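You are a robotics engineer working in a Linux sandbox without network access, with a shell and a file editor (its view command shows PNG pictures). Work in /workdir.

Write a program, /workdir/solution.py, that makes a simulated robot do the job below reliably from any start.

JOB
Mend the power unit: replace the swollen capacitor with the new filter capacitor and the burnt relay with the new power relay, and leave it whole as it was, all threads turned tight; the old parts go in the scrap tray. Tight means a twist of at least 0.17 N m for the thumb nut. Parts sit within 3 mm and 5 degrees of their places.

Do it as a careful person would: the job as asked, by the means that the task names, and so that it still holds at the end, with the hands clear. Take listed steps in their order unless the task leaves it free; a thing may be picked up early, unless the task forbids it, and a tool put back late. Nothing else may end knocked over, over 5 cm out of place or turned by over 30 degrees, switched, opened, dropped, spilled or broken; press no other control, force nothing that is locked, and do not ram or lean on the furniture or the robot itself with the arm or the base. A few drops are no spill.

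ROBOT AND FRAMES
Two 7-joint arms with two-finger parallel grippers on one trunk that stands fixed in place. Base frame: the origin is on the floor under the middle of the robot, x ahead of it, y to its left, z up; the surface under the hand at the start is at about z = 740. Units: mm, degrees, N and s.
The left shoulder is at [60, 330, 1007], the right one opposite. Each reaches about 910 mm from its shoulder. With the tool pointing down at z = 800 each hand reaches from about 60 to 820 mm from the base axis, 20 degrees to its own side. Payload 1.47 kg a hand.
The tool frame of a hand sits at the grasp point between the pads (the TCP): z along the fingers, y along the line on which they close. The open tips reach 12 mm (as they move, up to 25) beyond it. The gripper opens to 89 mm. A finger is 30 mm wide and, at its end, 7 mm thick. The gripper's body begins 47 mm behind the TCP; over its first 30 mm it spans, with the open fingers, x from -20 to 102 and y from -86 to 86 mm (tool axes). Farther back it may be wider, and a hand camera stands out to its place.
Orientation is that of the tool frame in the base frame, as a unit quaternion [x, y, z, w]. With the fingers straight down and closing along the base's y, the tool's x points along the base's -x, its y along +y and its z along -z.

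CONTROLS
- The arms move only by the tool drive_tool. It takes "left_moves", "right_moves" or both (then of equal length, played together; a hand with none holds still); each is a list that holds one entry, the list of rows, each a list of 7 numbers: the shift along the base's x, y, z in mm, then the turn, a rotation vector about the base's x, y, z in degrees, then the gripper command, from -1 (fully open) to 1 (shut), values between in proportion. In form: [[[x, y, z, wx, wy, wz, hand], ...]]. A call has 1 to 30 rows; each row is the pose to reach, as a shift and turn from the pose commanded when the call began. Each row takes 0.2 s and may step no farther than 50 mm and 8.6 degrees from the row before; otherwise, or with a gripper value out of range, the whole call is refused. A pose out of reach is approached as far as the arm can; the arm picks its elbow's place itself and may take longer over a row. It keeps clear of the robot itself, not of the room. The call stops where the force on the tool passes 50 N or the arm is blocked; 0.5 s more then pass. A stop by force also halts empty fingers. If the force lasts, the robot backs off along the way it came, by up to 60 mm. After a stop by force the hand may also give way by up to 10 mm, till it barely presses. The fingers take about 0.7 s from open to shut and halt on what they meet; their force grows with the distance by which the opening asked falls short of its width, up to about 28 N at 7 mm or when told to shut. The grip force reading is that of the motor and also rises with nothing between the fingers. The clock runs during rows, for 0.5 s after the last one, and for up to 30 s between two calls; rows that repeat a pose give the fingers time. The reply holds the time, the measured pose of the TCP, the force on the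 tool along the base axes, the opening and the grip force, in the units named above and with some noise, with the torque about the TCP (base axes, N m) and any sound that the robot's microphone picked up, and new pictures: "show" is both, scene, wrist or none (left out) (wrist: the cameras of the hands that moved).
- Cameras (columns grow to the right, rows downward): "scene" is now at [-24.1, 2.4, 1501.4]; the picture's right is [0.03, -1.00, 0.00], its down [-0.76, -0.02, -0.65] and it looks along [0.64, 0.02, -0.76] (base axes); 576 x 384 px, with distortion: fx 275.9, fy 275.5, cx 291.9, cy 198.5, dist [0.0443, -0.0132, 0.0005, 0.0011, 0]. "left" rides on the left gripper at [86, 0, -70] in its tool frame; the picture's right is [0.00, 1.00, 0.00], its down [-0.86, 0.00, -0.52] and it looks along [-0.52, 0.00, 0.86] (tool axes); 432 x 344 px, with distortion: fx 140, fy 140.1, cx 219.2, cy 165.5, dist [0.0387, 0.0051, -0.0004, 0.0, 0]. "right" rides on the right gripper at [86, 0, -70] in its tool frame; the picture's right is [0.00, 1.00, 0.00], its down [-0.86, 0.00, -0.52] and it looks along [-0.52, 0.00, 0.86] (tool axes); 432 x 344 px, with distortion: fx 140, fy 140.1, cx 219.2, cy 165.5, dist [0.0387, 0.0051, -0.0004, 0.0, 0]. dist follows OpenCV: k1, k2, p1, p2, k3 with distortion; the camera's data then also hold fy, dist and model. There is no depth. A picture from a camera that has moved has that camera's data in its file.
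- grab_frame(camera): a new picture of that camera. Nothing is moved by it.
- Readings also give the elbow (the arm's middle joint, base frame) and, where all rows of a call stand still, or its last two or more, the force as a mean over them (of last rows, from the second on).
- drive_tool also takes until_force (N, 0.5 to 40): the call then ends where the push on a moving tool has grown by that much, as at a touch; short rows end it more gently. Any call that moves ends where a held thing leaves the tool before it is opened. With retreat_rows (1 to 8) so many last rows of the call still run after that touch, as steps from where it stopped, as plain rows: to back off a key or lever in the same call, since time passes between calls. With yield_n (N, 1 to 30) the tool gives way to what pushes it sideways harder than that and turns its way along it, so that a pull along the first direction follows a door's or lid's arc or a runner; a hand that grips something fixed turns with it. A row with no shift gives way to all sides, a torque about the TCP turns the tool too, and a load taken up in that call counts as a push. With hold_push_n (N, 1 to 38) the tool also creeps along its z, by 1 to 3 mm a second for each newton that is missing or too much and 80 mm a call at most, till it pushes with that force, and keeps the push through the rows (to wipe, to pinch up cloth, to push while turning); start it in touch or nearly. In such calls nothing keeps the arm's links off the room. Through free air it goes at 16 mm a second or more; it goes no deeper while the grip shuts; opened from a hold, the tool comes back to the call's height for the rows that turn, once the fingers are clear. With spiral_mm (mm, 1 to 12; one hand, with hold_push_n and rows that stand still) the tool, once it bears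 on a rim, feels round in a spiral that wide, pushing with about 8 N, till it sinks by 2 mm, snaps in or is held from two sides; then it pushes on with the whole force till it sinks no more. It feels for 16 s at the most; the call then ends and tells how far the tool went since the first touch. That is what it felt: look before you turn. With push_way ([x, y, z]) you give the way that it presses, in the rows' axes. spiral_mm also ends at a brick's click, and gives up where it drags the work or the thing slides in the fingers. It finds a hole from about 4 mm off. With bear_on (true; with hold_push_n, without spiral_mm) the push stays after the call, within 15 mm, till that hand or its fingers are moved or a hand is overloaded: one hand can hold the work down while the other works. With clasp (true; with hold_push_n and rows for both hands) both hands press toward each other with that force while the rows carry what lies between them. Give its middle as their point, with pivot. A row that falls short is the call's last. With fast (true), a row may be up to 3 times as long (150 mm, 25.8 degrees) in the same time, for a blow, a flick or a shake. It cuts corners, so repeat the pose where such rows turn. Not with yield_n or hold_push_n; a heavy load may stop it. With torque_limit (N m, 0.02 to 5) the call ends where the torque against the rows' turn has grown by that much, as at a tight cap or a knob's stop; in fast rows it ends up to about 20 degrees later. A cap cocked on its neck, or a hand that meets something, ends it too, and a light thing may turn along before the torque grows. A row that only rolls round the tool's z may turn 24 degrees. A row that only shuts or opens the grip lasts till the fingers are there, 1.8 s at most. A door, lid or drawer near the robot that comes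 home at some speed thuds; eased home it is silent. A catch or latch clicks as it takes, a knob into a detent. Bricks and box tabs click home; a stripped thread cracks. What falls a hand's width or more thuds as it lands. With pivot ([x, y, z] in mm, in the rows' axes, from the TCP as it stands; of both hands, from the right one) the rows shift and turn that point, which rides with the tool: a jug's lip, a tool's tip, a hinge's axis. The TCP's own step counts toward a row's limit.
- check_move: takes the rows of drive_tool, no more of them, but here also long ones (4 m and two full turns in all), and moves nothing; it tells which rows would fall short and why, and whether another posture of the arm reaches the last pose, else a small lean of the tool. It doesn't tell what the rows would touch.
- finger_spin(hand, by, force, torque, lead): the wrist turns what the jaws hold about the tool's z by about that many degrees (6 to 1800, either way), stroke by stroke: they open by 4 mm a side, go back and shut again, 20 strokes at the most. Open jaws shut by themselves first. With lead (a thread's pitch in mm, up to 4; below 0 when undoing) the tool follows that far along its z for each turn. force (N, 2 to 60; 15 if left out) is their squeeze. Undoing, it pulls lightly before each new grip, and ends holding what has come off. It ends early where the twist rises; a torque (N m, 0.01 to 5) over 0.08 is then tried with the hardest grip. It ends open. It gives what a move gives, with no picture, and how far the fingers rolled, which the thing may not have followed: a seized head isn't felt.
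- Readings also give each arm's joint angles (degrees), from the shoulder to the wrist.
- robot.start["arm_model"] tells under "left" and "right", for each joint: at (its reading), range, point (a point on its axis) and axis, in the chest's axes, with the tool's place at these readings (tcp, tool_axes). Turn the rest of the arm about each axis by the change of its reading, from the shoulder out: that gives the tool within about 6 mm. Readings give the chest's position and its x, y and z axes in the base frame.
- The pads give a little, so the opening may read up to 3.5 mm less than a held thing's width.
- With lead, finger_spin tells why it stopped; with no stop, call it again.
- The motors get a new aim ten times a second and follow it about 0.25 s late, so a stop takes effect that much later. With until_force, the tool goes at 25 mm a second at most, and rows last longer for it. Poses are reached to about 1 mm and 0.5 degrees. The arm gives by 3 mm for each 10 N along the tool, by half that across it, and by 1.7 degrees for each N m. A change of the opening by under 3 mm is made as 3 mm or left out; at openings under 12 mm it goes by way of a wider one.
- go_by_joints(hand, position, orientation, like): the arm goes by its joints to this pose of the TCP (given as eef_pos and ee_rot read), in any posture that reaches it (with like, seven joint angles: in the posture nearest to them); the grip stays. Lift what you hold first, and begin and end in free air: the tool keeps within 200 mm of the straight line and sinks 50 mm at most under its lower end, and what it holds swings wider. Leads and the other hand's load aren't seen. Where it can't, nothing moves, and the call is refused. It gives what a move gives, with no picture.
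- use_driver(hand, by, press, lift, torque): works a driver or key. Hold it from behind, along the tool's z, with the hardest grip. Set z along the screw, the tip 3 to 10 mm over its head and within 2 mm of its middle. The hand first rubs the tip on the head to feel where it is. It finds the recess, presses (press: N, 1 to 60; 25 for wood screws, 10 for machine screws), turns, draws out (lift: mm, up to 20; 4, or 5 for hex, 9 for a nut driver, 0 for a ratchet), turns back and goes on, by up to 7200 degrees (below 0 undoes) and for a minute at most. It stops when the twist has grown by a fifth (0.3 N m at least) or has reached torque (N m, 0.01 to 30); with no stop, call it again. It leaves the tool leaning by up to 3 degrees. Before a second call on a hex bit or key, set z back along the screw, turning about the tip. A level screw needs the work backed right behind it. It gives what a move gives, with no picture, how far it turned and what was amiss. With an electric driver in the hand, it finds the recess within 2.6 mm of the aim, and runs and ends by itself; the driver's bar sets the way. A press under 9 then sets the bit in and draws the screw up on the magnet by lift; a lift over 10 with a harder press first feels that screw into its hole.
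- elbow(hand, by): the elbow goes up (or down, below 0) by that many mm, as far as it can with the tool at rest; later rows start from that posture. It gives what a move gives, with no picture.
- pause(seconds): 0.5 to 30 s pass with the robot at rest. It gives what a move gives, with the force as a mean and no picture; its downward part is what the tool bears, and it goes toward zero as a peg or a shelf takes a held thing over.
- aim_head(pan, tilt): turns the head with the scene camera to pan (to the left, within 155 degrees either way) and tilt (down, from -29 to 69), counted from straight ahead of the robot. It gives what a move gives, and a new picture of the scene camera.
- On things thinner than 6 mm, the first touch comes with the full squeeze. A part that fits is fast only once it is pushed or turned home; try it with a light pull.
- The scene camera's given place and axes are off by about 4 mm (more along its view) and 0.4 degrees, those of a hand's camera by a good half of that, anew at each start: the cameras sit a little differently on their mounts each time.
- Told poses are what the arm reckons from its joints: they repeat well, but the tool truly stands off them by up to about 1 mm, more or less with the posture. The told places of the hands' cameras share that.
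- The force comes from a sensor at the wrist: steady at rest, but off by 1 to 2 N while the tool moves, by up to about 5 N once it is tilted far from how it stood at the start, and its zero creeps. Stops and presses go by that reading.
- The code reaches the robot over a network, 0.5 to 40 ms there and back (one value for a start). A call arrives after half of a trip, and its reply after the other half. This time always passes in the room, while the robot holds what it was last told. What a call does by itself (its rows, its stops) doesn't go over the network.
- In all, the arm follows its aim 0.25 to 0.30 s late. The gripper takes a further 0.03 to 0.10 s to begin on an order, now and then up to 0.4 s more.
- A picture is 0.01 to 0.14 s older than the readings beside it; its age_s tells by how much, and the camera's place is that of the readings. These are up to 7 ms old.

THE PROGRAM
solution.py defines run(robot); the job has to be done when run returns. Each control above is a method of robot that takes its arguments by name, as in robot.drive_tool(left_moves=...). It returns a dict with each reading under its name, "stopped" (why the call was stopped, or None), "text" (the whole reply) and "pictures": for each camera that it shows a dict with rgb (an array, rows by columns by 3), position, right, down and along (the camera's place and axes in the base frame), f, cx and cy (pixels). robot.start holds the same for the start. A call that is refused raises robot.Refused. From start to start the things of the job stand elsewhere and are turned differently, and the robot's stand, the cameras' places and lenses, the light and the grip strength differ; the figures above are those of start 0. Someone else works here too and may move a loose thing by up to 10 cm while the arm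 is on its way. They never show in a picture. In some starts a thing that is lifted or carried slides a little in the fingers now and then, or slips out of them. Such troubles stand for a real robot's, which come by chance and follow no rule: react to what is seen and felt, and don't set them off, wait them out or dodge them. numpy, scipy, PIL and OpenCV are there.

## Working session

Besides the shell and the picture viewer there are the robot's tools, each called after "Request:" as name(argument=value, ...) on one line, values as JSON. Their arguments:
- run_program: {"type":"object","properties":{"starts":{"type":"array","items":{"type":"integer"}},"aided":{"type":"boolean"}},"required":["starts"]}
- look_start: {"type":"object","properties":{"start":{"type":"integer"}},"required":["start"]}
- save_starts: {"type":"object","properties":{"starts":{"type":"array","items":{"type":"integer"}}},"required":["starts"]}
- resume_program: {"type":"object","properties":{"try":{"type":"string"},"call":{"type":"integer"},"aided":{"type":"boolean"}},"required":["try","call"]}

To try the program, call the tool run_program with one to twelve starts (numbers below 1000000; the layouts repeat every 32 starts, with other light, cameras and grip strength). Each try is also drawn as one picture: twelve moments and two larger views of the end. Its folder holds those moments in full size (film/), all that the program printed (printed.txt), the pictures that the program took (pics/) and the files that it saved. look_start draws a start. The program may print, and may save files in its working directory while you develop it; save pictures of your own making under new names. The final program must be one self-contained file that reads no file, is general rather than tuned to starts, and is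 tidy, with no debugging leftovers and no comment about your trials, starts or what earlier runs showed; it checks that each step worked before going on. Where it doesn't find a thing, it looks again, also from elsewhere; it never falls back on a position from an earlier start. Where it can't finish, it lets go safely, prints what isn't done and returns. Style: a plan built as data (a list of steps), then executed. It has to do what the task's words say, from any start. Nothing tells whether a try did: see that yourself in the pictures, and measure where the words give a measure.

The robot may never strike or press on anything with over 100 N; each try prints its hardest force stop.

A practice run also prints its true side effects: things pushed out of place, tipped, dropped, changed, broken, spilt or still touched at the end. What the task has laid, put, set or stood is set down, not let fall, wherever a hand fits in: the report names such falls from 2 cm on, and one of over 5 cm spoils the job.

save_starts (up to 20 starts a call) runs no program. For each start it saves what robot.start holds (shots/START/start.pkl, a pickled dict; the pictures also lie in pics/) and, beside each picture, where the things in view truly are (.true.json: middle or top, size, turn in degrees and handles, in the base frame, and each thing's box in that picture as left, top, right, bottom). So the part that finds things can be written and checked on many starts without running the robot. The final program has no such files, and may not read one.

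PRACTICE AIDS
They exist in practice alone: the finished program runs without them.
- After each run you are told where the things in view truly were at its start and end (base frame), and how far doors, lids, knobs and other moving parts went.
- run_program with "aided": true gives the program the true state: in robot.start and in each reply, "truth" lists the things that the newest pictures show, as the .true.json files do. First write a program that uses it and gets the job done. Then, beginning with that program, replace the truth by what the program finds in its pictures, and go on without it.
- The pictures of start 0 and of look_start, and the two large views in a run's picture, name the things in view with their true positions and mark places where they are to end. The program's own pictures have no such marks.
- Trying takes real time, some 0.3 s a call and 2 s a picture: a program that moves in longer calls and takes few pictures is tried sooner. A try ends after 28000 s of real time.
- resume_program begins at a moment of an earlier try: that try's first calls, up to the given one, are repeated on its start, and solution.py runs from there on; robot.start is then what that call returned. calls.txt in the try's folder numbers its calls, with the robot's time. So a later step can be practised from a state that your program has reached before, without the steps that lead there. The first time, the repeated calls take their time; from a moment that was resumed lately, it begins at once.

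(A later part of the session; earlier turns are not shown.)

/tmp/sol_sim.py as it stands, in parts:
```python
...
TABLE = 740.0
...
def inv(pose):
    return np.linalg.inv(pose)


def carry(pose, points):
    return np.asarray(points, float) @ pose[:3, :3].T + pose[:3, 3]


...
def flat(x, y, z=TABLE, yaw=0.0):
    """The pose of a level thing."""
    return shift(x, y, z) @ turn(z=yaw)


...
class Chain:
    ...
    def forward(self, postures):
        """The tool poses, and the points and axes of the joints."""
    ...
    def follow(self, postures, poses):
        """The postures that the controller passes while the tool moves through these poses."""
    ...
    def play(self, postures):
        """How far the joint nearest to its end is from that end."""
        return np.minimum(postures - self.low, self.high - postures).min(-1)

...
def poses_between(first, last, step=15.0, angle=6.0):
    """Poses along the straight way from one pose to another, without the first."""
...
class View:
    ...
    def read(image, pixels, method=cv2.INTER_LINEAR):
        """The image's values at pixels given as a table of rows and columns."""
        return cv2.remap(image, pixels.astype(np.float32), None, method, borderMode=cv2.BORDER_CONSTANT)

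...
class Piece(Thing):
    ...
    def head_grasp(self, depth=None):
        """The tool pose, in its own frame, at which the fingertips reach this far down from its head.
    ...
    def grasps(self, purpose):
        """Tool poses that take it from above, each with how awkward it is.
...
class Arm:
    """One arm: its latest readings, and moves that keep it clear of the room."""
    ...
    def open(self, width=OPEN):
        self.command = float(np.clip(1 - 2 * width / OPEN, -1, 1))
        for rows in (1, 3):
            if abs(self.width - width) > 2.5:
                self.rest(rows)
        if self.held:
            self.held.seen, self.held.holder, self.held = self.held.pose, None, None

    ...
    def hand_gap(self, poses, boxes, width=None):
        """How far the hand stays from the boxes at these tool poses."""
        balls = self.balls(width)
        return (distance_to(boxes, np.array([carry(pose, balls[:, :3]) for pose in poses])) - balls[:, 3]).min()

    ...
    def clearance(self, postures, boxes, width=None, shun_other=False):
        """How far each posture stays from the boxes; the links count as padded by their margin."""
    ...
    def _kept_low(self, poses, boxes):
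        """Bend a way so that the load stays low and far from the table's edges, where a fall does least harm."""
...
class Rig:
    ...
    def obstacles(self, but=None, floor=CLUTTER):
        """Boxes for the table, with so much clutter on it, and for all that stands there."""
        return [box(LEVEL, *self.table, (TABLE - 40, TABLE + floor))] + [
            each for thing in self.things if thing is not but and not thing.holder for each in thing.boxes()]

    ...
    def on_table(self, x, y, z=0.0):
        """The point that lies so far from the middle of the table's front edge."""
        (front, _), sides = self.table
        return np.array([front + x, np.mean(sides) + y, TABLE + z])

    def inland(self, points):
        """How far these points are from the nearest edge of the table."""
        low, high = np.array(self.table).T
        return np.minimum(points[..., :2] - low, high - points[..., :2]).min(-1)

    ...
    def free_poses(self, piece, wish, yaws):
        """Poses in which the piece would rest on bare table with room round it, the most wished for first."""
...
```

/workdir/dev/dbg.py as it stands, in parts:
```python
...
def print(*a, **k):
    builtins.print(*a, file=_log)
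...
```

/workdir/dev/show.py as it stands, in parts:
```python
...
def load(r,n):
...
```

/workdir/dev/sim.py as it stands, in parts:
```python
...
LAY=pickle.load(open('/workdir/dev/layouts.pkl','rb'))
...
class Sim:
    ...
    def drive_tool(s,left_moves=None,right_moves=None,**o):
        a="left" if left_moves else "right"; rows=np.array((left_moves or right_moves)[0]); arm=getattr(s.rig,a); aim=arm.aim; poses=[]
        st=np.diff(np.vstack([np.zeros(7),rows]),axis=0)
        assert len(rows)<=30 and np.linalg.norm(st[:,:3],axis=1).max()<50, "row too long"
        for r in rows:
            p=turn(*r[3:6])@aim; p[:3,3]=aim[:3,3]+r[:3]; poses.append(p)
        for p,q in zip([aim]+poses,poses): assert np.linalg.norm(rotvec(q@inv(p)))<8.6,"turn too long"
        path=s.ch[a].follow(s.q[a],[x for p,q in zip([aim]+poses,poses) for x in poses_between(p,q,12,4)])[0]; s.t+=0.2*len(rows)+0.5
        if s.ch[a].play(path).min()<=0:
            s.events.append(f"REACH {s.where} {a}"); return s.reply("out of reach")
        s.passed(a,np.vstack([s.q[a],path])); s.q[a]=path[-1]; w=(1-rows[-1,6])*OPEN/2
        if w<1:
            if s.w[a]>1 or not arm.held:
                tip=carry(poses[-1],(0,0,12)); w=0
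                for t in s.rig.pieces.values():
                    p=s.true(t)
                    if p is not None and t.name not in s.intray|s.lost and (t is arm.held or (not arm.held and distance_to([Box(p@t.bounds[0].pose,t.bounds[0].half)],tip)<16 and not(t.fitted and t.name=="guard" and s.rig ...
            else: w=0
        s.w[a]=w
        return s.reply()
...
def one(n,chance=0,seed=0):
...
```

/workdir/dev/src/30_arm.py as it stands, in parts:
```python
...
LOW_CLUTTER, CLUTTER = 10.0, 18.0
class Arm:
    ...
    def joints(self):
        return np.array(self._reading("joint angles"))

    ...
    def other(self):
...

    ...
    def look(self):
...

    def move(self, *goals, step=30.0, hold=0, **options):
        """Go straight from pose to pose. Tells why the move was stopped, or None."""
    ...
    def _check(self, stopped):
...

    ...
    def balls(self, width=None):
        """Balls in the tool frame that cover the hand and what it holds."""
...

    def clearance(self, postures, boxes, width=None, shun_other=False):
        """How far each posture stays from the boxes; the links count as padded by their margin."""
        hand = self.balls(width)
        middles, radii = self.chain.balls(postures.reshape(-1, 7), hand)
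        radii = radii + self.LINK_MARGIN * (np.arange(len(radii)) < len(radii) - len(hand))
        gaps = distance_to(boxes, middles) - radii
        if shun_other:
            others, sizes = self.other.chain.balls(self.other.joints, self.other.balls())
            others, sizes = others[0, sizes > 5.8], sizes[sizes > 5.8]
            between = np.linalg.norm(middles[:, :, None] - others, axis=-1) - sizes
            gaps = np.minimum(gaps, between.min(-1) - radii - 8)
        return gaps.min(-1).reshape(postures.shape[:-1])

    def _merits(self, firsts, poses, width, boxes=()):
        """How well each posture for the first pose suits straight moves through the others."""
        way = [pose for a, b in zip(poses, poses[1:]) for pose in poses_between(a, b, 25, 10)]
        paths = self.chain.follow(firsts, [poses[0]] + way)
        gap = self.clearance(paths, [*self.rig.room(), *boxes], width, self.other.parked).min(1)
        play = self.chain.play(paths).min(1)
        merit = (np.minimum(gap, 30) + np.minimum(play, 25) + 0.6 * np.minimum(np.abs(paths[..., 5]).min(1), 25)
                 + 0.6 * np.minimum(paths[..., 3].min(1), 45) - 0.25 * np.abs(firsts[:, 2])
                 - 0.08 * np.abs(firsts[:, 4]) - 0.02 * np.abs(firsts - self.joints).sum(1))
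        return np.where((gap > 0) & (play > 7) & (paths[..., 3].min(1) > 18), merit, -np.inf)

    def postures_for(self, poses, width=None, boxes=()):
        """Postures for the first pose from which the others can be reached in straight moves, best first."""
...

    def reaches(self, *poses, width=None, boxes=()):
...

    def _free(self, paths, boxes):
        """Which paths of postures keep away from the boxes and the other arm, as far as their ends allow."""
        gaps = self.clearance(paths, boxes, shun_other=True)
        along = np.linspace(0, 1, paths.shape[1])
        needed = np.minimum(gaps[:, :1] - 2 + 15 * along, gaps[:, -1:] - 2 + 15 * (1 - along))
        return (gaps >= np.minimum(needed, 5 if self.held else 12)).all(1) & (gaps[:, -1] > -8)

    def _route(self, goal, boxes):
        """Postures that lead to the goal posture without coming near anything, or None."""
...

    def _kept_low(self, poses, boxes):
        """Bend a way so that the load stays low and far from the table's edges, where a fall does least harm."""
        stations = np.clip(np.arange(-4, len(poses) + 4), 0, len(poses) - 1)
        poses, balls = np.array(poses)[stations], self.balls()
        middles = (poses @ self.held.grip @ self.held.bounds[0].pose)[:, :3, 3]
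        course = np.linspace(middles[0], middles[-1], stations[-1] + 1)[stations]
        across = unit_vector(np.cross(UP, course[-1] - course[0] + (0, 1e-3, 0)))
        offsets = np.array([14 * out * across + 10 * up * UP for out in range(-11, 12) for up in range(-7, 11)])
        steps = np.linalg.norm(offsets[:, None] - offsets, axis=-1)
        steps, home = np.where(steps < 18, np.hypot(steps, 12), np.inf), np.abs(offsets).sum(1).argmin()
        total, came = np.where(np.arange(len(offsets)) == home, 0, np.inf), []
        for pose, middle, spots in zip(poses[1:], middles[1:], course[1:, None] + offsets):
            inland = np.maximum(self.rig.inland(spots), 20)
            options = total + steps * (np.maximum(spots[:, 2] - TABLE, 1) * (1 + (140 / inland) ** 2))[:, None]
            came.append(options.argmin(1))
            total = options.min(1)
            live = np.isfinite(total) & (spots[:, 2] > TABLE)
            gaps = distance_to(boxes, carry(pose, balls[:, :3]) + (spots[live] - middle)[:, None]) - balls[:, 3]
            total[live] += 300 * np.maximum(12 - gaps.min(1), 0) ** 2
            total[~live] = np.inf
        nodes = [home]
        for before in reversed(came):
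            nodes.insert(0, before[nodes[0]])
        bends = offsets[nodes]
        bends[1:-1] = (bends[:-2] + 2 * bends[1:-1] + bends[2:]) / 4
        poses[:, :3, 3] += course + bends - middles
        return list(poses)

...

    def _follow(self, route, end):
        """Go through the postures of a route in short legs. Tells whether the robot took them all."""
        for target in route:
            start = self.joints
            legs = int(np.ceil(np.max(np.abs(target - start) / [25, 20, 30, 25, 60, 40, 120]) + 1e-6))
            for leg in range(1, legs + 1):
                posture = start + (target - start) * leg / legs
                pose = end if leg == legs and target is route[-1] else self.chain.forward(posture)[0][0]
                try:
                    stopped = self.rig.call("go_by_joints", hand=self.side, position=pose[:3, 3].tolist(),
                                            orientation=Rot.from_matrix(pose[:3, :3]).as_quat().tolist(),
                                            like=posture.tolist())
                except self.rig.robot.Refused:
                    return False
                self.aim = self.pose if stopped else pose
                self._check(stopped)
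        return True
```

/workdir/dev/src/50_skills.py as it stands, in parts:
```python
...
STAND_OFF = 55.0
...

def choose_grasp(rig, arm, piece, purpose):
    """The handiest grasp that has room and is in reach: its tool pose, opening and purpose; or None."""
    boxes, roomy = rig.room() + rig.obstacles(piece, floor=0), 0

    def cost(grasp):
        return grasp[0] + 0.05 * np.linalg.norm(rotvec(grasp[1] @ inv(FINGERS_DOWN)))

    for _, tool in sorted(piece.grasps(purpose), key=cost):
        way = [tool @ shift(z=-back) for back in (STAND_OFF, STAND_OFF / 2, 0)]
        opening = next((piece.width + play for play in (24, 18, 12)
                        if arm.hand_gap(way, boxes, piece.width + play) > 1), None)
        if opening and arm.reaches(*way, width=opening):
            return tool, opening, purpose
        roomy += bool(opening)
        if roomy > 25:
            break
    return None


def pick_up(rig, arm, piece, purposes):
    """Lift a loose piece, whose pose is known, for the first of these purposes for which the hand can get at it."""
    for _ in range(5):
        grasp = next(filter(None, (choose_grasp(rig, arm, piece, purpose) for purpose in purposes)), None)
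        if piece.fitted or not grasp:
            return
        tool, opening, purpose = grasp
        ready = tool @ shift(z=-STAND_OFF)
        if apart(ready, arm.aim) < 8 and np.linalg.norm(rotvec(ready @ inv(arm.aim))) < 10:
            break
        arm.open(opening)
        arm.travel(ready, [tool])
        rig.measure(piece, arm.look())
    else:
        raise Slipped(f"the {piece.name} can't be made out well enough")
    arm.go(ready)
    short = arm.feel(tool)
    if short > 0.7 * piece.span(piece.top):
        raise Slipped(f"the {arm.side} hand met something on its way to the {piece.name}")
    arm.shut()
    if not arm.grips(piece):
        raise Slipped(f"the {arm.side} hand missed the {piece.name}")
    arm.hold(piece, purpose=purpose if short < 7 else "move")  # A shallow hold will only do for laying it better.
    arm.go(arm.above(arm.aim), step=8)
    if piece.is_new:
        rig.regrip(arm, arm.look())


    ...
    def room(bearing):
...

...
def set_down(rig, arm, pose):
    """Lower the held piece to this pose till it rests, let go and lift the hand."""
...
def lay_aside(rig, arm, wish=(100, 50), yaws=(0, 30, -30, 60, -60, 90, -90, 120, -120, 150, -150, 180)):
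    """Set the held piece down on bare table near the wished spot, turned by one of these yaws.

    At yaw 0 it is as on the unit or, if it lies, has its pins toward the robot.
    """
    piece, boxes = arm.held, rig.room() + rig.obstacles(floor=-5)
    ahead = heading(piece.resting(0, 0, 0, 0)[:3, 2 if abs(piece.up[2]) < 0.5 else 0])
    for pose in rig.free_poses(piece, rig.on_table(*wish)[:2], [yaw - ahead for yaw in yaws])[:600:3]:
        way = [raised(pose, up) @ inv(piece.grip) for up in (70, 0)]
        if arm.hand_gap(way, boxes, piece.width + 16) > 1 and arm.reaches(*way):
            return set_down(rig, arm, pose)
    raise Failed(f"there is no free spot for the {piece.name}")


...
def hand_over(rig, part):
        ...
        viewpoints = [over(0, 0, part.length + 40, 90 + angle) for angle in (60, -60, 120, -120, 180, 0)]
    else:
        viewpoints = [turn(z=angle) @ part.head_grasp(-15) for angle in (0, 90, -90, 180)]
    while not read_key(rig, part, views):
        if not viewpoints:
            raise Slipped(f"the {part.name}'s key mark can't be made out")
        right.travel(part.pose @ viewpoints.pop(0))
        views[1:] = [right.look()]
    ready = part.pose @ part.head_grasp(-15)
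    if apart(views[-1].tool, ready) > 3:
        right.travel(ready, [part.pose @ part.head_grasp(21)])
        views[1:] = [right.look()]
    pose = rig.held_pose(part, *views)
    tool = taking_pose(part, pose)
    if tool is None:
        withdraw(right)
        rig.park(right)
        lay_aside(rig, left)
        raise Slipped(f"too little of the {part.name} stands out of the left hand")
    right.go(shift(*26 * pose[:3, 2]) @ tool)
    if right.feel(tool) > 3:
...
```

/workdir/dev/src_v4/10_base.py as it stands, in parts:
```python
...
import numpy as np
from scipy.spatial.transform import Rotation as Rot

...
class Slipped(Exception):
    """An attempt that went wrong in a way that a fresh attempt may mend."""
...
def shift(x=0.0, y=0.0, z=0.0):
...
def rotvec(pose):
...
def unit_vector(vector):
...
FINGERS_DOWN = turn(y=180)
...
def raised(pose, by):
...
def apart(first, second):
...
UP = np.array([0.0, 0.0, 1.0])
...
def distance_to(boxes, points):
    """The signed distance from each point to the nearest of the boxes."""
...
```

```bash
cd /workdir; (timeout 570 python3 dev/sim.py "range(1,17)" > /tmp/s1.txt 2>&1 &) ; timeout 570 python3 dev/sim.py "range(17,32)" > /tmp/s2.txt 2>&1; sleep 3; cat /tmp/s1.txt /tmp/s2.txt | grep -v "is mended" | cut -c1-330
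```

```text
--- start 1 seed 0
   calls 290 looks 31 t 463 cpu 47 carried 2891 mean h 78 max h 208 least inland 85 risk 0.80
   HIGHROUTE take the guard off left; offer [100.  30.  55.]; offer [100.  30.  55.]; HIGHROUTE put the guard back left
--- start 2 seed 0
   calls 325 looks 30 t 490 cpu 58 carried 4004 mean h 167 max h 606 least inland 76 risk 2.75
   HIGHROUTE take the guard off left; offer [120. -30.  55.]; offer [120. -30.  55.]; HIGHROUTE put the guard back left; HIGHROUTE screw the thumb nut ti left
   HITS {('find the unit, the tra', 'left', 'room', 'travel'): -2}
--- start 3 seed 0
   calls 302 looks 30 t 489 cpu 55 carried 3869 mean h 134 max h 527 least inland 55 risk 2.14
   HIGHROUTE take the guard off left; offer [100.  90.  55.]; HIGHROUTE plug in the filter cap right; offer [100.  90.  55.]; HIGHROUTE put the guard back left
   HITS {('find the unit, the tra', 'left', 'room', 'travel'): -5}
--- start 4 seed 0
   calls 289 looks 31 t 474 cpu 43 carried 2831 mean h 68 max h 129 least inland 80 risk 0.55
   HIGHROUTE take the guard off left; offer [100.  30.  55.]; offer [100.  30.  55.]; HIGHROUTE put the guard back left
   HITS {('find the unit, the tra', 'left', 'room', 'travel'): 1}
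--- start 5 seed 0
   calls 314 looks 33 t 495 cpu 49 carried 3277 mean h 77 max h 213 least inland 55 risk 1.02
   HIGHROUTE take the guard off left; offer [100.  90.  55.]; laid power rel:move [-140.  110.]; offer [100.  90.  55.]; HIGHROUTE put the guard back left
--- start 17 seed 0
put the guard back: the left arm has no free way to [ 490. -140.  893.]
   calls 311 looks 31 t 485 cpu 51 carried 3262 mean h 88 max h 283 least inland 85 risk 1.21
   HIGHROUTE take the guard off left; offer [100.  30.  55.]; offer [120.  90.  55.]; HIGHROUTE put the guard back left
--- start 18 seed 0
   calls 290 looks 30 t 461 cpu 22 carried 3232 mean h 65 max h 129 least inland 70 risk 0.44
   offer [120. -30.  75.]; offer [120. -30.  75.]
   HITS {('find the unit, the tra', 'left', 'room', 'travel'): -2}
--- start 19 seed 0
   calls 319 looks 33 t 504 cpu 51 carried 3687 mean h 106 max h 419 least inland 85 risk 1.37
   HIGHROUTE take the guard off left; laid filter ca:move [-140.   35.]; offer [120. -30.  75.]; offer [120.  30.  55.]; HIGHROUTE put the guard back left
--- start 20 seed 0
   calls 282 looks 31 t 430 cpu 16 carried 3053 mean h 66 max h 136 least inland 85 risk 0.43
   offer [100.  90.  75.]; offer [120.  30.  75.]
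--- start 21 seed 0
   calls 267 looks 30 t 433 cpu 52 carried 3120 mean h 78 max h 194 least inland 85 risk 0.82
   HIGHROUTE take the guard off left; offer [100.  30.  75.]; offer [100.  30.  75.]; HIGHROUTE put the guard back left
   HITS {('plug in the filter cap', 'right', 'guard', 'travel'): -2}
--- start 22 seed 0
   calls 307 looks 31 t 479 cpu 48 carried 3013 mean h 78 max h 207 least inland 39 risk 0.89
   HIGHROUTE take the guard off left; offer [100.  30.  55.]; offer [100.  30.  55.]; HIGHROUTE put the guard back left
   HITS {('find the unit, the tra', 'left', 'room', 'travel'): -6}
--- start 23 seed 0
   calls 295 looks 31 t 461 cpu 57 carried 4494 mean h 134 max h 520 least inland 85 risk 2.72
   offer [100.  30.  55.]; HIGHROUTE plug in the filter cap right; offer [100.  30.  55.]; HIGHROUTE plug in the power rela right; HIGHROUTE put the guard back left
   HITS {('find the unit, the tra', 'left', 'room', 'travel'): -2}
Traceback (most recent call last):
  File "/workdir/dev/sim.py", line 180, in <module>
    for n in eval(args[0]): one(n,*(eval(a) for a in args[1:])); sys.stdout.flush()
                            ~~~^^^^^^^^^^^^^^^^^^^^^^^^^^^^^^^^
  File "/workdir/dev/sim.py", line 169, in one
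    s=Sim(n,chance,seed); s.looks=0; t=time.process_time()
  File "/workdir/dev/sim.py", line 22, in __init__
    u=T['power unit']['centre']; tr=T['scrap tray']
      ~^^^^^^^^^^^^^^
KeyError: 'power unit'
```

```bash
cd /workdir; python3 - <<'E'
s=open('dev/sim.py').read()
s=s.replace("""        u=T['power unit']['centre']; tr=T['scrap tray']
        s.world={"power unit":flat(*u[:2]),"scrap tray":flat(*tr['centre'][:2],yaw=tr['yaw']),""","""        u=T['power unit']['centre'] if 'power unit' in T else LAY[n,'unit'][:3,3]; tr=T.get('scrap tray')
        s.world={"power unit":flat(*u[:2]),"scrap tray":flat(*tr['centre'][:2],yaw=tr['yaw']) if tr else LAY[n,'tray'],""")
open('dev/sim.py','w').write(s)
E
cat > /tmp/a.py <<'E'
import sys; sys.path.insert(0,'/workdir/dev'); import sim; from sim import *
def lr(self, goal, boxes):
    postures = np.linspace(self.joints, goal, 25); raw=self.chain.forward(postures)[0]
    poses = np.array(self._kept_low(raw, boxes))
    postures = self.chain.follow(np.pad(postures, ((4, 4), (0, 0)), "edge"), [poses] * 4)[:, -1]
    print(self.rig.robot.where, self.joints, goal); 
    gaps=self.clearance(postures,boxes,shun_other=True)
    print(" gaps",gaps[::2]); print(" hand",np.array([self.hand_gap([p],boxes) for p in poses[::2]])); print(" play",self.chain.play(postures)[::2]); print(" z",(poses@self.held.grip)[::2,2,3]-TABLE); print(" tilt",np.degrees(np.arccos(-poses[::2,2,2])))
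    if self.rig.robot.where.startswith(sys.argv[2]): sys.exit()
    return o(self,goal,boxes)
o=Arm._low_route; Arm._low_route=lr
one(int(sys.argv[1]))
E
python3 /tmp/a.py 1 "take the guard"; python3 /tmp/a.py 2 "take the guard";python3 /tmp/a.py 3 "take the guard"
```

```text
--- start 1 seed 0
take the guard off [   9.   42.   20.   70.  -15.   70. -150.] [ 38.  38.   4.  89.  -3.  53. 133.]
 gaps [ 10.  20.  13.  12.  76.  76.  18.  17.  17.  18.  17.  17.   5.  -9. -17.  -4.   9.]
 hand [10. 20. 13. 12. 14. 17. 18. 17. 17. 18. 17. 17. 18. 14. 19. 19.  9.]
 play [25. 25. 24. 27.  0.  0. 36. 42. 45. 48. 53. 61. 62. 63. 42. 42. 42.]
 z [101. 111. 101.  74.  58.  51.  44.  40.  41.  41.  40.  40.  41.  37.  30.  30.  20.]
 tilt [nan nan nan  0.  0.  0.  0.  0.  0.  0.  0.  0.  0.  0. nan nan nan]
--- start 2 seed 0
take the guard off [  21.   47.    9.   61.   -7.   73. -151.] [ 46.  60. -60.  80.  52.  70. 161.]
 gaps [10. 20. 21. 21. 21. 21. 21. 21. 21. 21. 21. 21. 21. 15. 19. 19.  9.]
 hand [10. 20. 18. 18. 15. 25. 19. 10. 14. 13. 16. 26. 18. 15. 19. 19.  9.]
 play [24. 23.  0.  0.  0.  0.  0.  0.  0.  0.  0.  0.  0. 31.  9. 11. 14.]
 z [101. 111. 108.  94.  85.  71.  64.  65.  61.  54.  47.  41.  34.  29.  30.  30.  20.]
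 tilt [nan nan nan  3.  5.  7.  9. 10. 10. 10.  9.  8.  6.  3. nan nan nan]
--- start 3 seed 0
take the guard off [  21.   47.   10.   61.   -7.   73. -150.] [ 44.  34.  -1.  95.   0.  50. 133.]
 gaps [10. 17. 21. 21. 21. 21. 17. 16. 17. 18. 17. 17. 18. 14. 10. 14.  9.]
 hand [10. 17. 16. 22. 15. 22. 18. 16. 17. 18. 17. 17. 18. 14. 10. 14.  9.]
 play [25. 25.  0.  0.  0.  0. 26. 42. 48. 53. 57. 60. 68. 65. 41. 41. 42.]
 z [101. 108.  91.  67.  58.  51.  44.  40.  41.  41.  40.  40.  41.  37.  30.  30.  20.]
 tilt [nan nan nan  0.  0.  0.  0.  0.  0.  0.  0.  0.  0.  0. nan nan nan]/tmp/a.py:8: RuntimeWarning: invalid value encountered in arccos
  print(" gaps",gaps[::2]); print(" hand",np.array([self.hand_gap([p],boxes) for p in poses[::2]])); print(" play",self.chain.play(postures)[::2]); print(" z",(poses@self.held.grip)[::2,2,3]-TABLE); print(" tilt",np.degrees(np.arccos(-poses[::2,2,2])))
/tmp/a.py:8: RuntimeWarning: invalid value encountered in arccos
  print(" gaps",gaps[::2]); print(" hand",np.array([self.hand_gap([p],boxes) for p in poses[::2]])); print(" play",self.chain.play(postures)[::2]); print(" z",(poses@self.held.grip)[::2,2,3]-TABLE); print(" tilt",np.degrees(np.arccos(-poses[::2,2,2])))
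/tmp/a.py:8: RuntimeWarning: invalid value encountered in arccos
  print(" gaps",gaps[::2]); print(" hand",np.array([self.hand_gap([p],boxes) for p in poses[::2]])); print(" play",self.chain.play(postures)[::2]); print(" z",(poses@self.held.grip)[::2,2,3]-TABLE); print(" tilt",np.degrees(np.arccos(-poses[::2,2,2])))
```

```bash
cd /workdir; cat > /tmp/b.py <<'E'
import sys; sys.path.insert(0,'/workdir/dev'); import sim; from sim import *
s=Sim(1,0,0); c=s.ch['left']; print(c.low,c.high)
r=np.random.default_rng(0)
T,P,A=c.forward(s.q['left']); print(carry(inv(T[0]),P[0]), P[0][:2])
for j4 in (18,30,45,61):
  for j6 in (50,70,90):
    q=np.array([[20,45,0,j4,0,j6,0.]]); T,P,A=c.forward(q); print(j4,j6,np.linalg.norm(carry(T[0],(0,0,-290))-P[0,1]).round(), np.linalg.norm(P[0,5]-P[0,1]).round())
E
python3 /tmp/b.py; python3 /tmp/a.py 23 "plug in the filt" 2>&1 | grep -v "arccos\|print"
```

```text
[-175. -116. -175.   -3. -175.  -95. -175.] [175. 118. 175. 181. 175. 178. 175.]
[[ 335.   89.   71.]
 [ 335.   89.   71.]
 [ 445.  160. -191.]
 [ 400.  146. -214.]
 [  71.   27. -247.]
 [  71.   27. -247.]
 [   0.    0. -150.]] [[  60.  330. 1007.]
 [  60.  330. 1007.]]
18 50 697.0 648.0
18 70 718.0 648.0
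18 90 731.0 648.0
30 50 703.0 648.0
30 70 722.0 648.0
30 90 733.0 648.0
45 50 700.0 637.0
45 70 716.0 637.0
45 90 724.0 637.0
61 50 683.0 614.0
61 70 697.0 614.0
61 90 701.0 614.0
--- start 23 seed 0
take the guard off [  11.   31.   17.   88.  -10.   63. -150.] [ 44.  30.  -2. 103.   1.  47. 132.]
 gaps [10. 20. 14. 13. 13. 16. 17. 16. 17. 18. 16. 17. 13.  3. -5. 10.  9.]
 hand [10. 20. 14. 13. 13. 16. 17. 16. 17. 18. 16. 17. 13. 16. 16. 19.  9.]
 play [25. 26. 27. 50. 66. 68. 69. 70. 71. 72. 72. 73. 75. 66. 42. 43. 43.]
 z [101. 111. 101.  74.  58.  51.  44.  40.  41.  41.  40.  40.  34.  27.  27.  30.  20.]
 tilt [nan nan nan  0.  0.  0.  0.  1.  1.  1.  0.  0.  0.  0. nan nan nan]
take the guard off [  11.   31.   17.   88.  -10.   63. -150.] [ 40.  30.   3. 103.  -2.  47. 135.]
 gaps [10. 20. 14. 13. 13. 16. 17. 17. 17. 18. 16. 17. 13.  7. -1. 13.  9.]
 hand [10. 20. 14. 13. 13. 16. 17. 17. 17. 18. 16. 17. 13. 16. 16. 19.  9.]
 play [25. 26. 27. 50. 66. 68. 69. 70. 71. 72. 72. 73. 75. 64. 40. 40. 40.]
 z [101. 111. 101.  74.  58.  51.  44.  40.  41.  41.  40.  40.  34.  27.  27.  30.  20.]
 tilt [nan nan nan  0.  0.  0.  0.  0.  0.  0.  0.  0.  0.  0. nan nan nan]
take the guard off [  11.   31.   17.   88.  -10.   63. -150.] [ 40.  30.   3. 103.  -2.  47. 135.]
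 gaps [10. 20. 14. 13. 13. 16. 17. 17. 17. 18. 16. 17. 13.  7. -1. 14.  9.]
 hand [10. 20. 14. 13. 13. 16. 17. 17. 17. 18. 16. 17. 13. 16. 16. 19.  9.]
 play [25. 26. 27. 50. 66. 68. 69. 70. 71. 72. 72. 73. 75. 64. 40. 40. 40.]
 z [101. 111. 101.  74.  58.  51.  44.  40.  41.  41.  40.  40.  34.  27.  27.  30.  20.]
 tilt [nan nan nan  0.  0.  0.  0.  0.  0.  0.  0.  0.  0.  0. nan nan nan]
take the guard off [  11.   31.   17.   88.  -10.   63. -150.] [ 34.  30.  11. 103.  -7.  48. 138.]
 gaps [10. 20. 14. 13. 12. 16. 17. 17. 17. 18. 16. 17. 13. 12.  5. 19.  9.]
 hand [10. 20. 14. 13. 12. 16. 17. 17. 17. 18. 16. 17. 13. 16. 16. 19.  9.]
 play [25. 26. 27. 51. 66. 69. 69. 70. 71. 72. 72. 73. 75. 61. 37. 37. 37.]
 z [101. 111. 101.  74.  57.  51.  44.  40.  41.  41.  40.  40.  34.  27.  27.  30.  20.]
 tilt [nan nan nan  0.  0.  0.  0.  0.  0.  0.  0.  0.  0.  0. nan nan nan]
take the guard off [  11.   31.   17.   88.  -10.   63. -150.] [ 31.  30.  13. 103.  -9.  48. 139.]
 gaps [10. 20. 14. 13. 12. 16. 17. 17. 18. 18. 17. 17. 13. 14.  7. 19.  9.]
 hand [10. 20. 14. 13. 12. 16. 17. 17. 18. 18. 17. 17. 13. 16. 16. 19.  9.]
 play [25. 26. 27. 51. 66. 69. 69. 70. 71. 71. 72. 72. 75. 60. 36. 36. 36.]
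 z [101. 111. 101.  74.  57.  51.  44.  40.  41.  41.  40.  40.  34.  27.  27.  30.  20.]
 tilt [nan nan nan  0.  0.  0.  0.  0.  0.  0.  0.  0.  0.  0. nan nan nan]
plug in the filter cap [ 77.  72. -43. 118.  -5. -84.  25.] [ 40.  42.  -2.  82. -23.  38.  55.]
 gaps [-0. -7. -8. 19. 14. 14. 16. 14. 13. 14. 19. 15. 13. 13. 17. 16. 13.]
 hand [ 8. 13. 14. 20. 14. 14. 16. 14. 13. 14. 19. 15. 13. 13. 17. 16. 13.]
 play [11. 15. 16. 25. 34. 44. 53. 62. 64. 68. 74. 82. 79. 74. 70. 71. 76.]
 z [45. 45. 45. 46. 48. 50. 52. 61. 68. 86. 91. 91. 76. 62. 62. 62. 72.]
 tilt [79. 79. 79. 74. 69. 63. 58. 53. 48. 43. 39. 35. 31. 28. 25. 25. 25.]
```

```bash
cd /workdir; cp -r dev/src dev/src_v5a; cat > /tmp/e.py <<'E'
import sys; sys.path.insert(0,'/workdir/dev'); from sub import *
between('30_arm.py','    def clearance(self','    def _merits','''    def _padded_balls(self, postures, width=None):
        """The middles and radii of balls that cover the arm, with a margin, and the hand with its load."""
        hand = self.balls(width)
        middles, radii = self.chain.balls(postures, hand)
        return middles, radii + self.LINK_MARGIN * (np.arange(len(radii)) < len(radii) - len(hand))

    def clearance(self, postures, boxes, width=None, shun_other=False):
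        """How far each posture stays from the boxes and, if so asked, from the other arm."""
        middles, radii = self._padded_balls(postures.reshape(-1, 7), width)
        gaps = distance_to(boxes, middles) - radii
        if shun_other:
            gaps = np.minimum(gaps, self.other.distance(middles) - radii)
        return gaps.min(-1).reshape(postures.shape[:-1])

    def distance(self, points):
        """How far these points are from this arm as it stands, less a margin."""
        middles, radii = self.chain.balls(self.joints, self.balls())
        between = cdist(points.reshape(-1, 3), middles[0, radii > 5.8]) - radii[radii > 5.8]
        return between.min(-1).reshape(points.shape[:-1]) - 8

''')
sub('10_base.py',('from scipy.spatial.transform','from scipy.spatial.distance import cdist\nfrom scipy.spatial.transform'))
sub('30_arm.py',('''    def _free(self, paths, boxes):''','''    def leads_through(self, *poses):
        """Whether straight moves lead through these poses from the posture that the arm has now."""
        return bool(np.isfinite(self._merits(self.joints[None], [self.aim, *poses], None)[0]))

    def _free(self, paths, boxes):'''))
between('30_arm.py','    def _kept_low(self','    def _follow(self','''    def _kept_low(self, postures, boxes):
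        """Bend the way through these postures so that the load stays low and far from the table's edges.

        That is where a fall does least harm. Gives the postures of the bent way, and its poses.
        """
        stations = np.clip(np.arange(-4, len(postures) + 4), 0, len(postures) - 1)
        postures = postures[stations]
        poses, (balls, radii) = self.chain.forward(postures)[0], self._padded_balls(postures)
        middles = (poses @ self.held.grip @ self.held.bounds[0].pose)[:, :3, 3]
        course = np.linspace(middles[0], middles[-1], stations[-1] + 1)[stations]
        wrists = poses[:, :3, 3] - 290 * poses[:, :3, 2] - self.chain.points[0]
        stretch = max(*np.linalg.norm(wrists[[0, -1]], axis=1), 690)
        across = unit_vector(np.cross(UP, course[-1] - course[0] + (0, 1e-3, 0)))
        offsets = np.array([14 * out * across + 10 * up * UP for out in range(-11, 12) for up in range(-7, 11)])
        steps = cdist(offsets, offsets)
        steps, home = np.where(steps < 18, np.hypot(steps, 12), np.inf), np.abs(offsets).sum(1).argmin()
        total, came = np.where(np.arange(len(offsets)) == home, 0, np.inf), []
        for station in range(1, len(stations)):
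            spots = course[station] + offsets
            risk = np.maximum(spots[:, 2] - TABLE, 1) * (1 + (140 / np.maximum(self.rig.inland(spots), 20)) ** 2)
            options = total + steps * risk[:, None]
            came.append(options.argmin(1))
            total, shifts = options.min(1), spots - middles[station]
            live = np.isfinite(total) & (spots[:, 2] > TABLE)
            outer = balls[station, 5:] + shifts[live, None]
            gaps = (np.minimum(distance_to(boxes, outer), self.other.distance(outer)) - radii[5:]).min(1)
            excess = np.linalg.norm(wrists[station] + shifts[live], axis=1) - stretch
            total[live] += 300 * (np.maximum(12 - gaps, 0) ** 2 + np.maximum(excess, 0) ** 2)
            total[~live] = np.inf
        nodes = [home]
        for before in reversed(came):
            nodes.insert(0, before[nodes[0]])
        bends = offsets[nodes]
        bends[1:-1] = (bends[:-2] + 2 * bends[1:-1] + bends[2:]) / 4
        poses[:, :3, 3] += course + bends - middles
        return self.chain.follow(postures, [poses] * 4)[:, -1], list(poses)

    def _low_route(self, goal, boxes):
        """Postures that lead to the goal posture while the load stays low, or None."""
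        postures, _ = self._kept_low(np.linspace(self.joints, goal, 25), boxes)
        for stride in (4, 2):
            route = postures[::stride]
            path = np.vstack([np.linspace(a, b, 4) for a, b in zip(route, route[1:])])
            if self.chain.play(route[1:]).min() > 3 and self._free(path[None], boxes)[0]:
                return list(route[1:])
        return None

    def _direct_way(self, poses, width, boxes, least):
        """Poses that lead to the first of these by plain moves and end in a posture of at least this merit, or None."""
        way = [self.aim] + poses_between(self.aim, poses[0], 15, 6)
        path = self.chain.follow(self.joints, way)
        if self.chain.play(path).min() < 6 or not self._merits(path[:, -1], poses, width)[0] > least:
            return None
        if not self.held or len(way) == 2:
            return poses[:1] if self._free(path, boxes)[0] else None
        way = self._kept_low(path[0], boxes)[1][1:-1] + poses[:1]
        path = self.chain.follow(self.joints, [self.aim] + way)
        fine = self.chain.play(path).min() > 6 and np.isfinite(self._merits(path[:, -1], poses, width)[0])
        return way if fine and self._free(path, boxes)[0] else None

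    def travel(self, pose, then=(), onward=()):
        """Go to a pose in free air, in a posture that suits the straight moves then to come and, if it can, onward."""
        poses = [pose, *then, *onward] if onward and self.reaches(pose, *then, *onward) else [pose, *then]
        boxes = self.rig.room() + self.rig.obstacles(floor=LOW_CLUTTER if self.held else CLUTTER)
        for _ in range(3):
            goals, merits = self.postures_for(poses)
            way = self._direct_way(poses, None, boxes, max(merits, default=-1e3) - (60 if self.held else 14))
            if way:
                return self._check(self.move(*way, step=40))
            routes = itertools.chain((self._low_route(goal, boxes) for goal in goals[:10:2] if self.held),
                                     (self._route(goal, boxes) for goal in goals[:8]))
            route = next(filter(None, routes), None)
            if route and self._follow(route, pose):
                return None
        raise Slipped(f"the {self.side} arm has no free way to {np.round(pose[:3, 3])}")

''')
sub('30_arm.py',('def _direct_way(self, poses, width, boxes, least)','def _direct_way(self, poses, boxes, least)'),
 ('not self._merits(path[:, -1], poses, width)[0] > least','not self._merits(path[:, -1], poses)[0] > least'),
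 ('np.isfinite(self._merits(path[:, -1], poses, width)[0])','np.isfinite(self._merits(path[:, -1], poses)[0])'),
 ('self._direct_way(poses, None, boxes,','self._direct_way(poses, boxes,'),
 ('def _merits(self, firsts, poses, width, boxes=())','def _merits(self, firsts, poses, width=None, boxes=())'),
 ('[self.aim, *poses], None)[0]','[self.aim, *poses])[0]'))
between('50_skills.py','def choose_grasp','def pick_up','''def onward(piece):
    """The tool pose over the piece's place to which it is carried for use, as a list."""
    return [raised(piece.place, 60) @ piece.head_grasp()]


def choose_grasp(rig, arm, piece, purpose):
    """The handiest grasp that has room and is in reach: its tool pose, opening and purpose; or None."""
    boxes, found = rig.room() + rig.obstacles(piece, floor=0), []

    def cost(grasp):
        return grasp[0] + 0.05 * np.linalg.norm(rotvec(grasp[1] @ inv(FINGERS_DOWN)))

    for _, tool in sorted(piece.grasps(purpose), key=cost):
        way = [tool @ shift(z=-back) for back in (STAND_OFF, STAND_OFF / 2, 0)]
        opening = next((piece.width + play for play in (24, 18, 12)
                        if arm.hand_gap(way, boxes, piece.width + play) > 1), None)
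        if opening:
            found.append((tool, opening, purpose) if arm.reaches(*way, width=opening) else None)
            goes_on = purpose == "use" and piece.is_round and not piece.pins
            if len(found) > 25 or found[-1] and (not goes_on or arm.reaches(*way, *onward(piece))):
                break
    return found[-1] or next(filter(None, found), None) if found else None


''')
sub('50_skills.py',('arm.travel(ready, [tool])\n        rig.measure','arm.travel(ready, [tool], onward(piece) * (not piece.pins))\n        rig.measure'),
 ('''    for pose in rig.free_poses(piece, rig.on_table(*wish)[:2], [yaw - ahead for yaw in yaws])[:600:3]:
        way = [raised(pose, up) @ inv(piece.grip) for up in (70, 0)]
        if arm.hand_gap(way, boxes, piece.width + 16) > 1 and arm.reaches(*way):
            return set_down(rig, arm, pose)
''','''    poses = rig.free_poses(piece, rig.on_table(*wish)[:2], [yaw - ahead for yaw in yaws])
    for is_open_to, choice in ((arm.leads_through, poses[:90:2]), (arm.reaches, poses[:600:3])):
        for pose in choice:
            way = [raised(pose, up) @ inv(piece.grip) for up in (70, 0)]
            if arm.hand_gap(way, boxes, piece.width + 16) > 1 and is_open_to(*way):
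                return set_down(rig, arm, pose)
'''),
 ('''    ready = part.pose @ part.head_grasp(-15)
    if apart(views[-1].tool, ready) > 3:
        right.travel(ready, [part.pose @ part.head_grasp(21)])
        views[1:] = [right.look()]
''','''    right.travel(part.pose @ part.head_grasp(-15), [part.pose @ part.head_grasp(21)], onward(part))
    if apart(views[-1].tool, right.pose) > 3:
        views[1:] = [right.look()]
'''))
E
python3 /tmp/e.py; cat > dev/simall.sh <<'E'
#!/bin/bash
# usage: simall.sh "listA" "listB" [chance seed]
cd /workdir; timeout 570 python3 dev/sim.py "$1" $3 $4 > /tmp/s1.txt 2>&1 & timeout 570 python3 dev/sim.py "$2" $3 $4 > /tmp/s2.txt 2>&1; wait
cat /tmp/s1.txt /tmp/s2.txt | grep -v "is mended" | sed "s/('find the unit, the tra', 'left', 'room', 'travel'): -\?[0-9]//; s/  */ /g" | grep -v "HITS {}" | tr '\n' ' ' | sed 's/--- /\n/g' | cut -c1-${W:-420}
E
chmod +x dev/simall.sh; dev/simall.sh "range(0,16)" "range(16,32)"
```

```text
start 0 seed 0  calls 279 looks 30 t 441 cpu 13 carried 2866 mean h 66 max h 141 least inland 85 risk 0.41  offer [100. -30. 55.]; offer [120. 30. 55.] 
start 1 seed 0 take the guard off: the left hand missed the guard take the guard off: the left hand missed the guard take the guard off: the left hand missed the guard take the guard off: the left hand missed the guard take the guard off: the left hand missed the guard take the guard off: the left hand missed the guard Can't take the guard off: 6 attempts went wrong. Not done: take the guard off; pull the swollen cap
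start 2 seed 0  calls 316 looks 31 t 488 cpu 18 carried 2705 mean h 70 max h 139 least inland 85 risk 0.46  offer [100. 30. 55.]; offer [120. 90. 55.] 
start 3 seed 0  calls 309 looks 30 t 492 cpu 23 carried 2975 mean h 67 max h 139 least inland 55 risk 0.62  offer [100. 90. 55.]; offer [100. 90. 55.] 
start 4 seed 0 plug in the filter capacitor: the right arm has no free way to [505. 53. 828.]  calls 293 looks 32 t 469 cpu 19 carried 2964 mean h 67 max h 139 least inland 80 risk 0.48  offer [100. 30. 55.]; offer [100. 90. 55.]; offer [100. 30. 55.] 
start 5 seed 0  calls 331 looks 34 t 518 cpu 23 carried 3106 mean h 67 max h 139 least inland 55 risk 0.64  offer [100. 90. 55.]; laid power rel:move [-140. 110.]; offer [100. 90. 55.] 
start 6 seed 0 take the guard off: the left hand missed the guard take the guard off: the left hand missed the guard take the guard off: the left hand missed the guard take the guard off: the left hand missed the guard take the guard off: the left hand missed the guard take the guard off: the left hand missed the guard Can't take the guard off: 6 attempts went wrong. Not done: take the guard off; pull the swollen cap
start 7 seed 0 take the guard off: the left hand missed the guard take the guard off: the left hand missed the guard take the guard off: the left hand missed the guard take the guard off: the left hand missed the guard take the guard off: the left hand missed the guard take the guard off: the left hand missed the guard Can't take the guard off: 6 attempts went wrong. Not done: take the guard off; pull the swollen cap
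start 8 seed 0  calls 303 looks 31 t 472 cpu 19 carried 2558 mean h 71 max h 139 least inland 85 risk 0.53  offer [100. 90. 55.]; offer [100. 90. 55.] 
start 9 seed 0 take the guard off: the left hand missed the guard take the guard off: the left hand missed the guard take the guard off: the left hand missed the guard take the guard off: the left hand missed the guard take the guard off: the left hand missed the guard take the guard off: the left hand missed the guard Can't take the guard off: 6 attempts went wrong. Not done: take the guard off; pull the swollen cap
start 10 seed 0 take the thumb nut off: the left arm has no free way to [665. 32. 965.] take the thumb nut off: the left arm has no free way to [665. 32. 965.] take the thumb nut off: the left arm has no free way to [665. 32. 965.] take the thumb nut off: the left arm has no free way to [665. 32. 965.] take the thumb nut off: the left arm has no free way to [665. 32. 965.] take the thumb nut off: the left arm has no 
start 16 seed 0  calls 328 looks 31 t 476 cpu 21 carried 2933 mean h 74 max h 139 least inland 85 risk 0.62  offer [120. -30. 55.]; offer [120. -30. 55.] 
start 17 seed 0 take the guard off: the left hand missed the guard take the guard off: the left hand missed the guard take the guard off: the left hand missed the guard take the guard off: the left hand missed the guard take the guard off: the left hand missed the guard take the guard off: the left hand missed the guard Can't take the guard off: 6 attempts went wrong. Not done: take the guard off; pull the swollen ca
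start 18 seed 0 plug in the power relay: the right hand was stopped: out of reach plug in the power relay: the right hand was stopped: out of reach plug in the power relay: the right hand was stopped: out of reach plug in the power relay: the right hand was stopped: out of reach plug in the power relay: the right hand was stopped: out of reach plug in the power relay: the right hand was stopped: out of reach Can't pl
start 19 seed 0  calls 334 looks 35 t 529 cpu 29 carried 2933 mean h 72 max h 139 least inland 85 risk 0.52  laid filter ca:move [-140. 35.]; offer [120. -30. 75.]; offer [120. 30. 55.]; HIGHROUTE screw the thumb nut ti left 
start 20 seed 0  calls 282 looks 31 t 430 cpu 19 carried 3053 mean h 66 max h 136 least inland 85 risk 0.43  offer [100. 90. 75.]; offer [120. 30. 75.] 
start 21 seed 0 take the guard off: the left hand missed the guard take the guard off: the left hand missed the guard take the guard off: the left hand missed the guard take the guard off: the left hand missed the guard take the guard off: the left hand missed the guard take the guard off: the left hand missed the guard Can't take the guard off: 6 attempts went wrong. Not done: take the guard off; pull the swollen ca
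start 22 seed 0 take the guard off: the left hand missed the guard take the guard off: the left hand missed the guard take the guard off: the left hand missed the guard take the guard off: the left hand missed the guard take the guard off: the left hand missed the guard take the guard off: the left hand missed the guard Can't take the guard off: 6 attempts went wrong. Not done: take the guard off; pull the swollen ca
start 23 seed 0 take the guard off: the left hand missed the guard take the guard off: the left hand missed the guard take the guard off: the left hand missed the guard take the guard off: the left hand missed the guard take the guard off: the left hand missed the guard take the guard off: the left hand missed the guard Can't take the guard off: 6 attempts went wrong. Not done: take the guard off; pull the swollen ca
start 24 seed 0 plug in the filter capacitor: the right arm has no free way to [632. 199. 868.] plug in the filter capacitor: the right arm has no free way to [632. 199. 868.] plug in the filter capacitor: the right arm has no free way to [632. 199. 868.] plug in the filter capacitor: the right arm has no free way to [632. 199. 868.] plug in the filter capacitor: the right arm has no free way to [632. 199. 868.] plug
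```

```bash
cd /workdir; python3 - <<'E'
s=open('dev/sim.py').read()
s=s.replace("""and not(t.fitted and t.name=="guard" and s.rig.pieces["thumb nut"].fitted))): w=t.width""","""and not(t.fitted and t.name=="guard" and s.rig.pieces["thumb nut"].fitted) and not (t.pins and t.fitted and s.rig.pieces["guard"].fitted))): w=t.width""")
open('dev/sim.py','w').write(s)
E
sed -i 's/| grep -v "is mended" |/| grep -v "is mended" | uniq |/' dev/simall.sh; tail -5 /tmp/s1.txt | cut -c1-300; tail -8 /tmp/s2.txt | cut -c1-300; python3 - <<'E'
import pickle,numpy as np
L=pickle.load(open('/workdir/dev/layouts.pkl','rb'))
for n in range(32): print(n, [k[1] for k in L if k[0]==n and L[k] is not None].__len__(), L[n,'unit'][:2,3].round(), (L[n,'poster'][:2,3]-L[n,'unit'][:2,3]).round() if L.get((n,'poster')) is not None else None)
E
```

```text
                            ~~~^^^^^^^^^^^^^^^^^^^^^^^^^^^^^^^^
  File "/workdir/dev/sim.py", line 174, in one
    print(f"   calls {s.calls} looks {s.looks} t {s.t:.0f} cpu {time.process_time()-t:.0f} carried {C[:,0].sum():.0f} mean h {C[:,0]@C[:,1]/C[:,0].sum():.0f} max h {C[:,1].max():.0f} least inland {C[:,2].min():.0f} risk {risk:.2f}")
                                                                                                    ~^^^^^
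IndexError: too many indices for array: array is 1-dimensional, but 2 were indexed
    for n in eval(args[0]): one(n,*(eval(a) for a in args[1:])); sys.stdout.flush()
                            ~~~^^^^^^^^^^^^^^^^^^^^^^^^^^^^^^^^
  File "/workdir/dev/sim.py", line 169, in one
    s=Sim(n,chance,seed); s.looks=0; t=time.process_time()
  File "/workdir/dev/sim.py", line 23, in __init__
    s.world={"power unit":flat(*u[:2]),"scrap tray":flat(*tr['centre'][:2],yaw=tr['yaw']) if tr else LAY[n,'tray'],"poster":LAY[n,'poster'],"filter capacitor":LAY[n,'cap'],"power relay":LAY[n,'relay']}
                                                                                                                                                                                          ~~~^^^^^^^^^^^
KeyError: (25, 'relay')
0 5 [613.  82.] [194. -89.]
1 5 [663. 133.] [188.  -4.]
2 5 [664.  80.] [188. -72.]
3 5 [662.  81.] [205.  23.]
4 5 [664.  82.] [183. -42.]
5 5 [664.  81.] [182.  58.]
6 5 [661.  83.] [190.  69.]
7 5 [614.  75.] [203. -17.]
8 5 [664.  82.] [170.  89.]
9 5 [665. 132.] [123.  83.]
10 5 [666.  82.] [  11. -212.]
11 5 [665.  80.] [ 174. -144.]
12 5 [665.  81.] [180.  66.]
13 5 [615. 130.] [194. -68.]
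14 5 [663. 130.] [189.  59.]
15 5 [666.  81.] [ 160. -136.]
16 5 [660.  81.] [167. -80.]
17 5 [616. 129.] [204.  54.]
18 5 [613.  80.] [ 139. -126.]
19 5 [613. 131.] [ 179. -104.]
20 5 [615. 130.] [148. 113.]
21 5 [614. 180.] [187.  94.]
22 5 [662. 127.] [163.  68.]
23 5 [615. 129.] [196. 114.]
24 5 [662.  82.] [205. -17.]
25 4 [664.  79.] [159. -28.]
26 5 [614. 130.] [ 164. -134.]
27 5 [612.  79.] [192.  84.]
28 5 [613.  80.] [189. -72.]
29 5 [616.  78.] [ 195. -107.]
30 5 [663.  81.] [209.  39.]
31 5 [662.  79.] [154.  46.]
```

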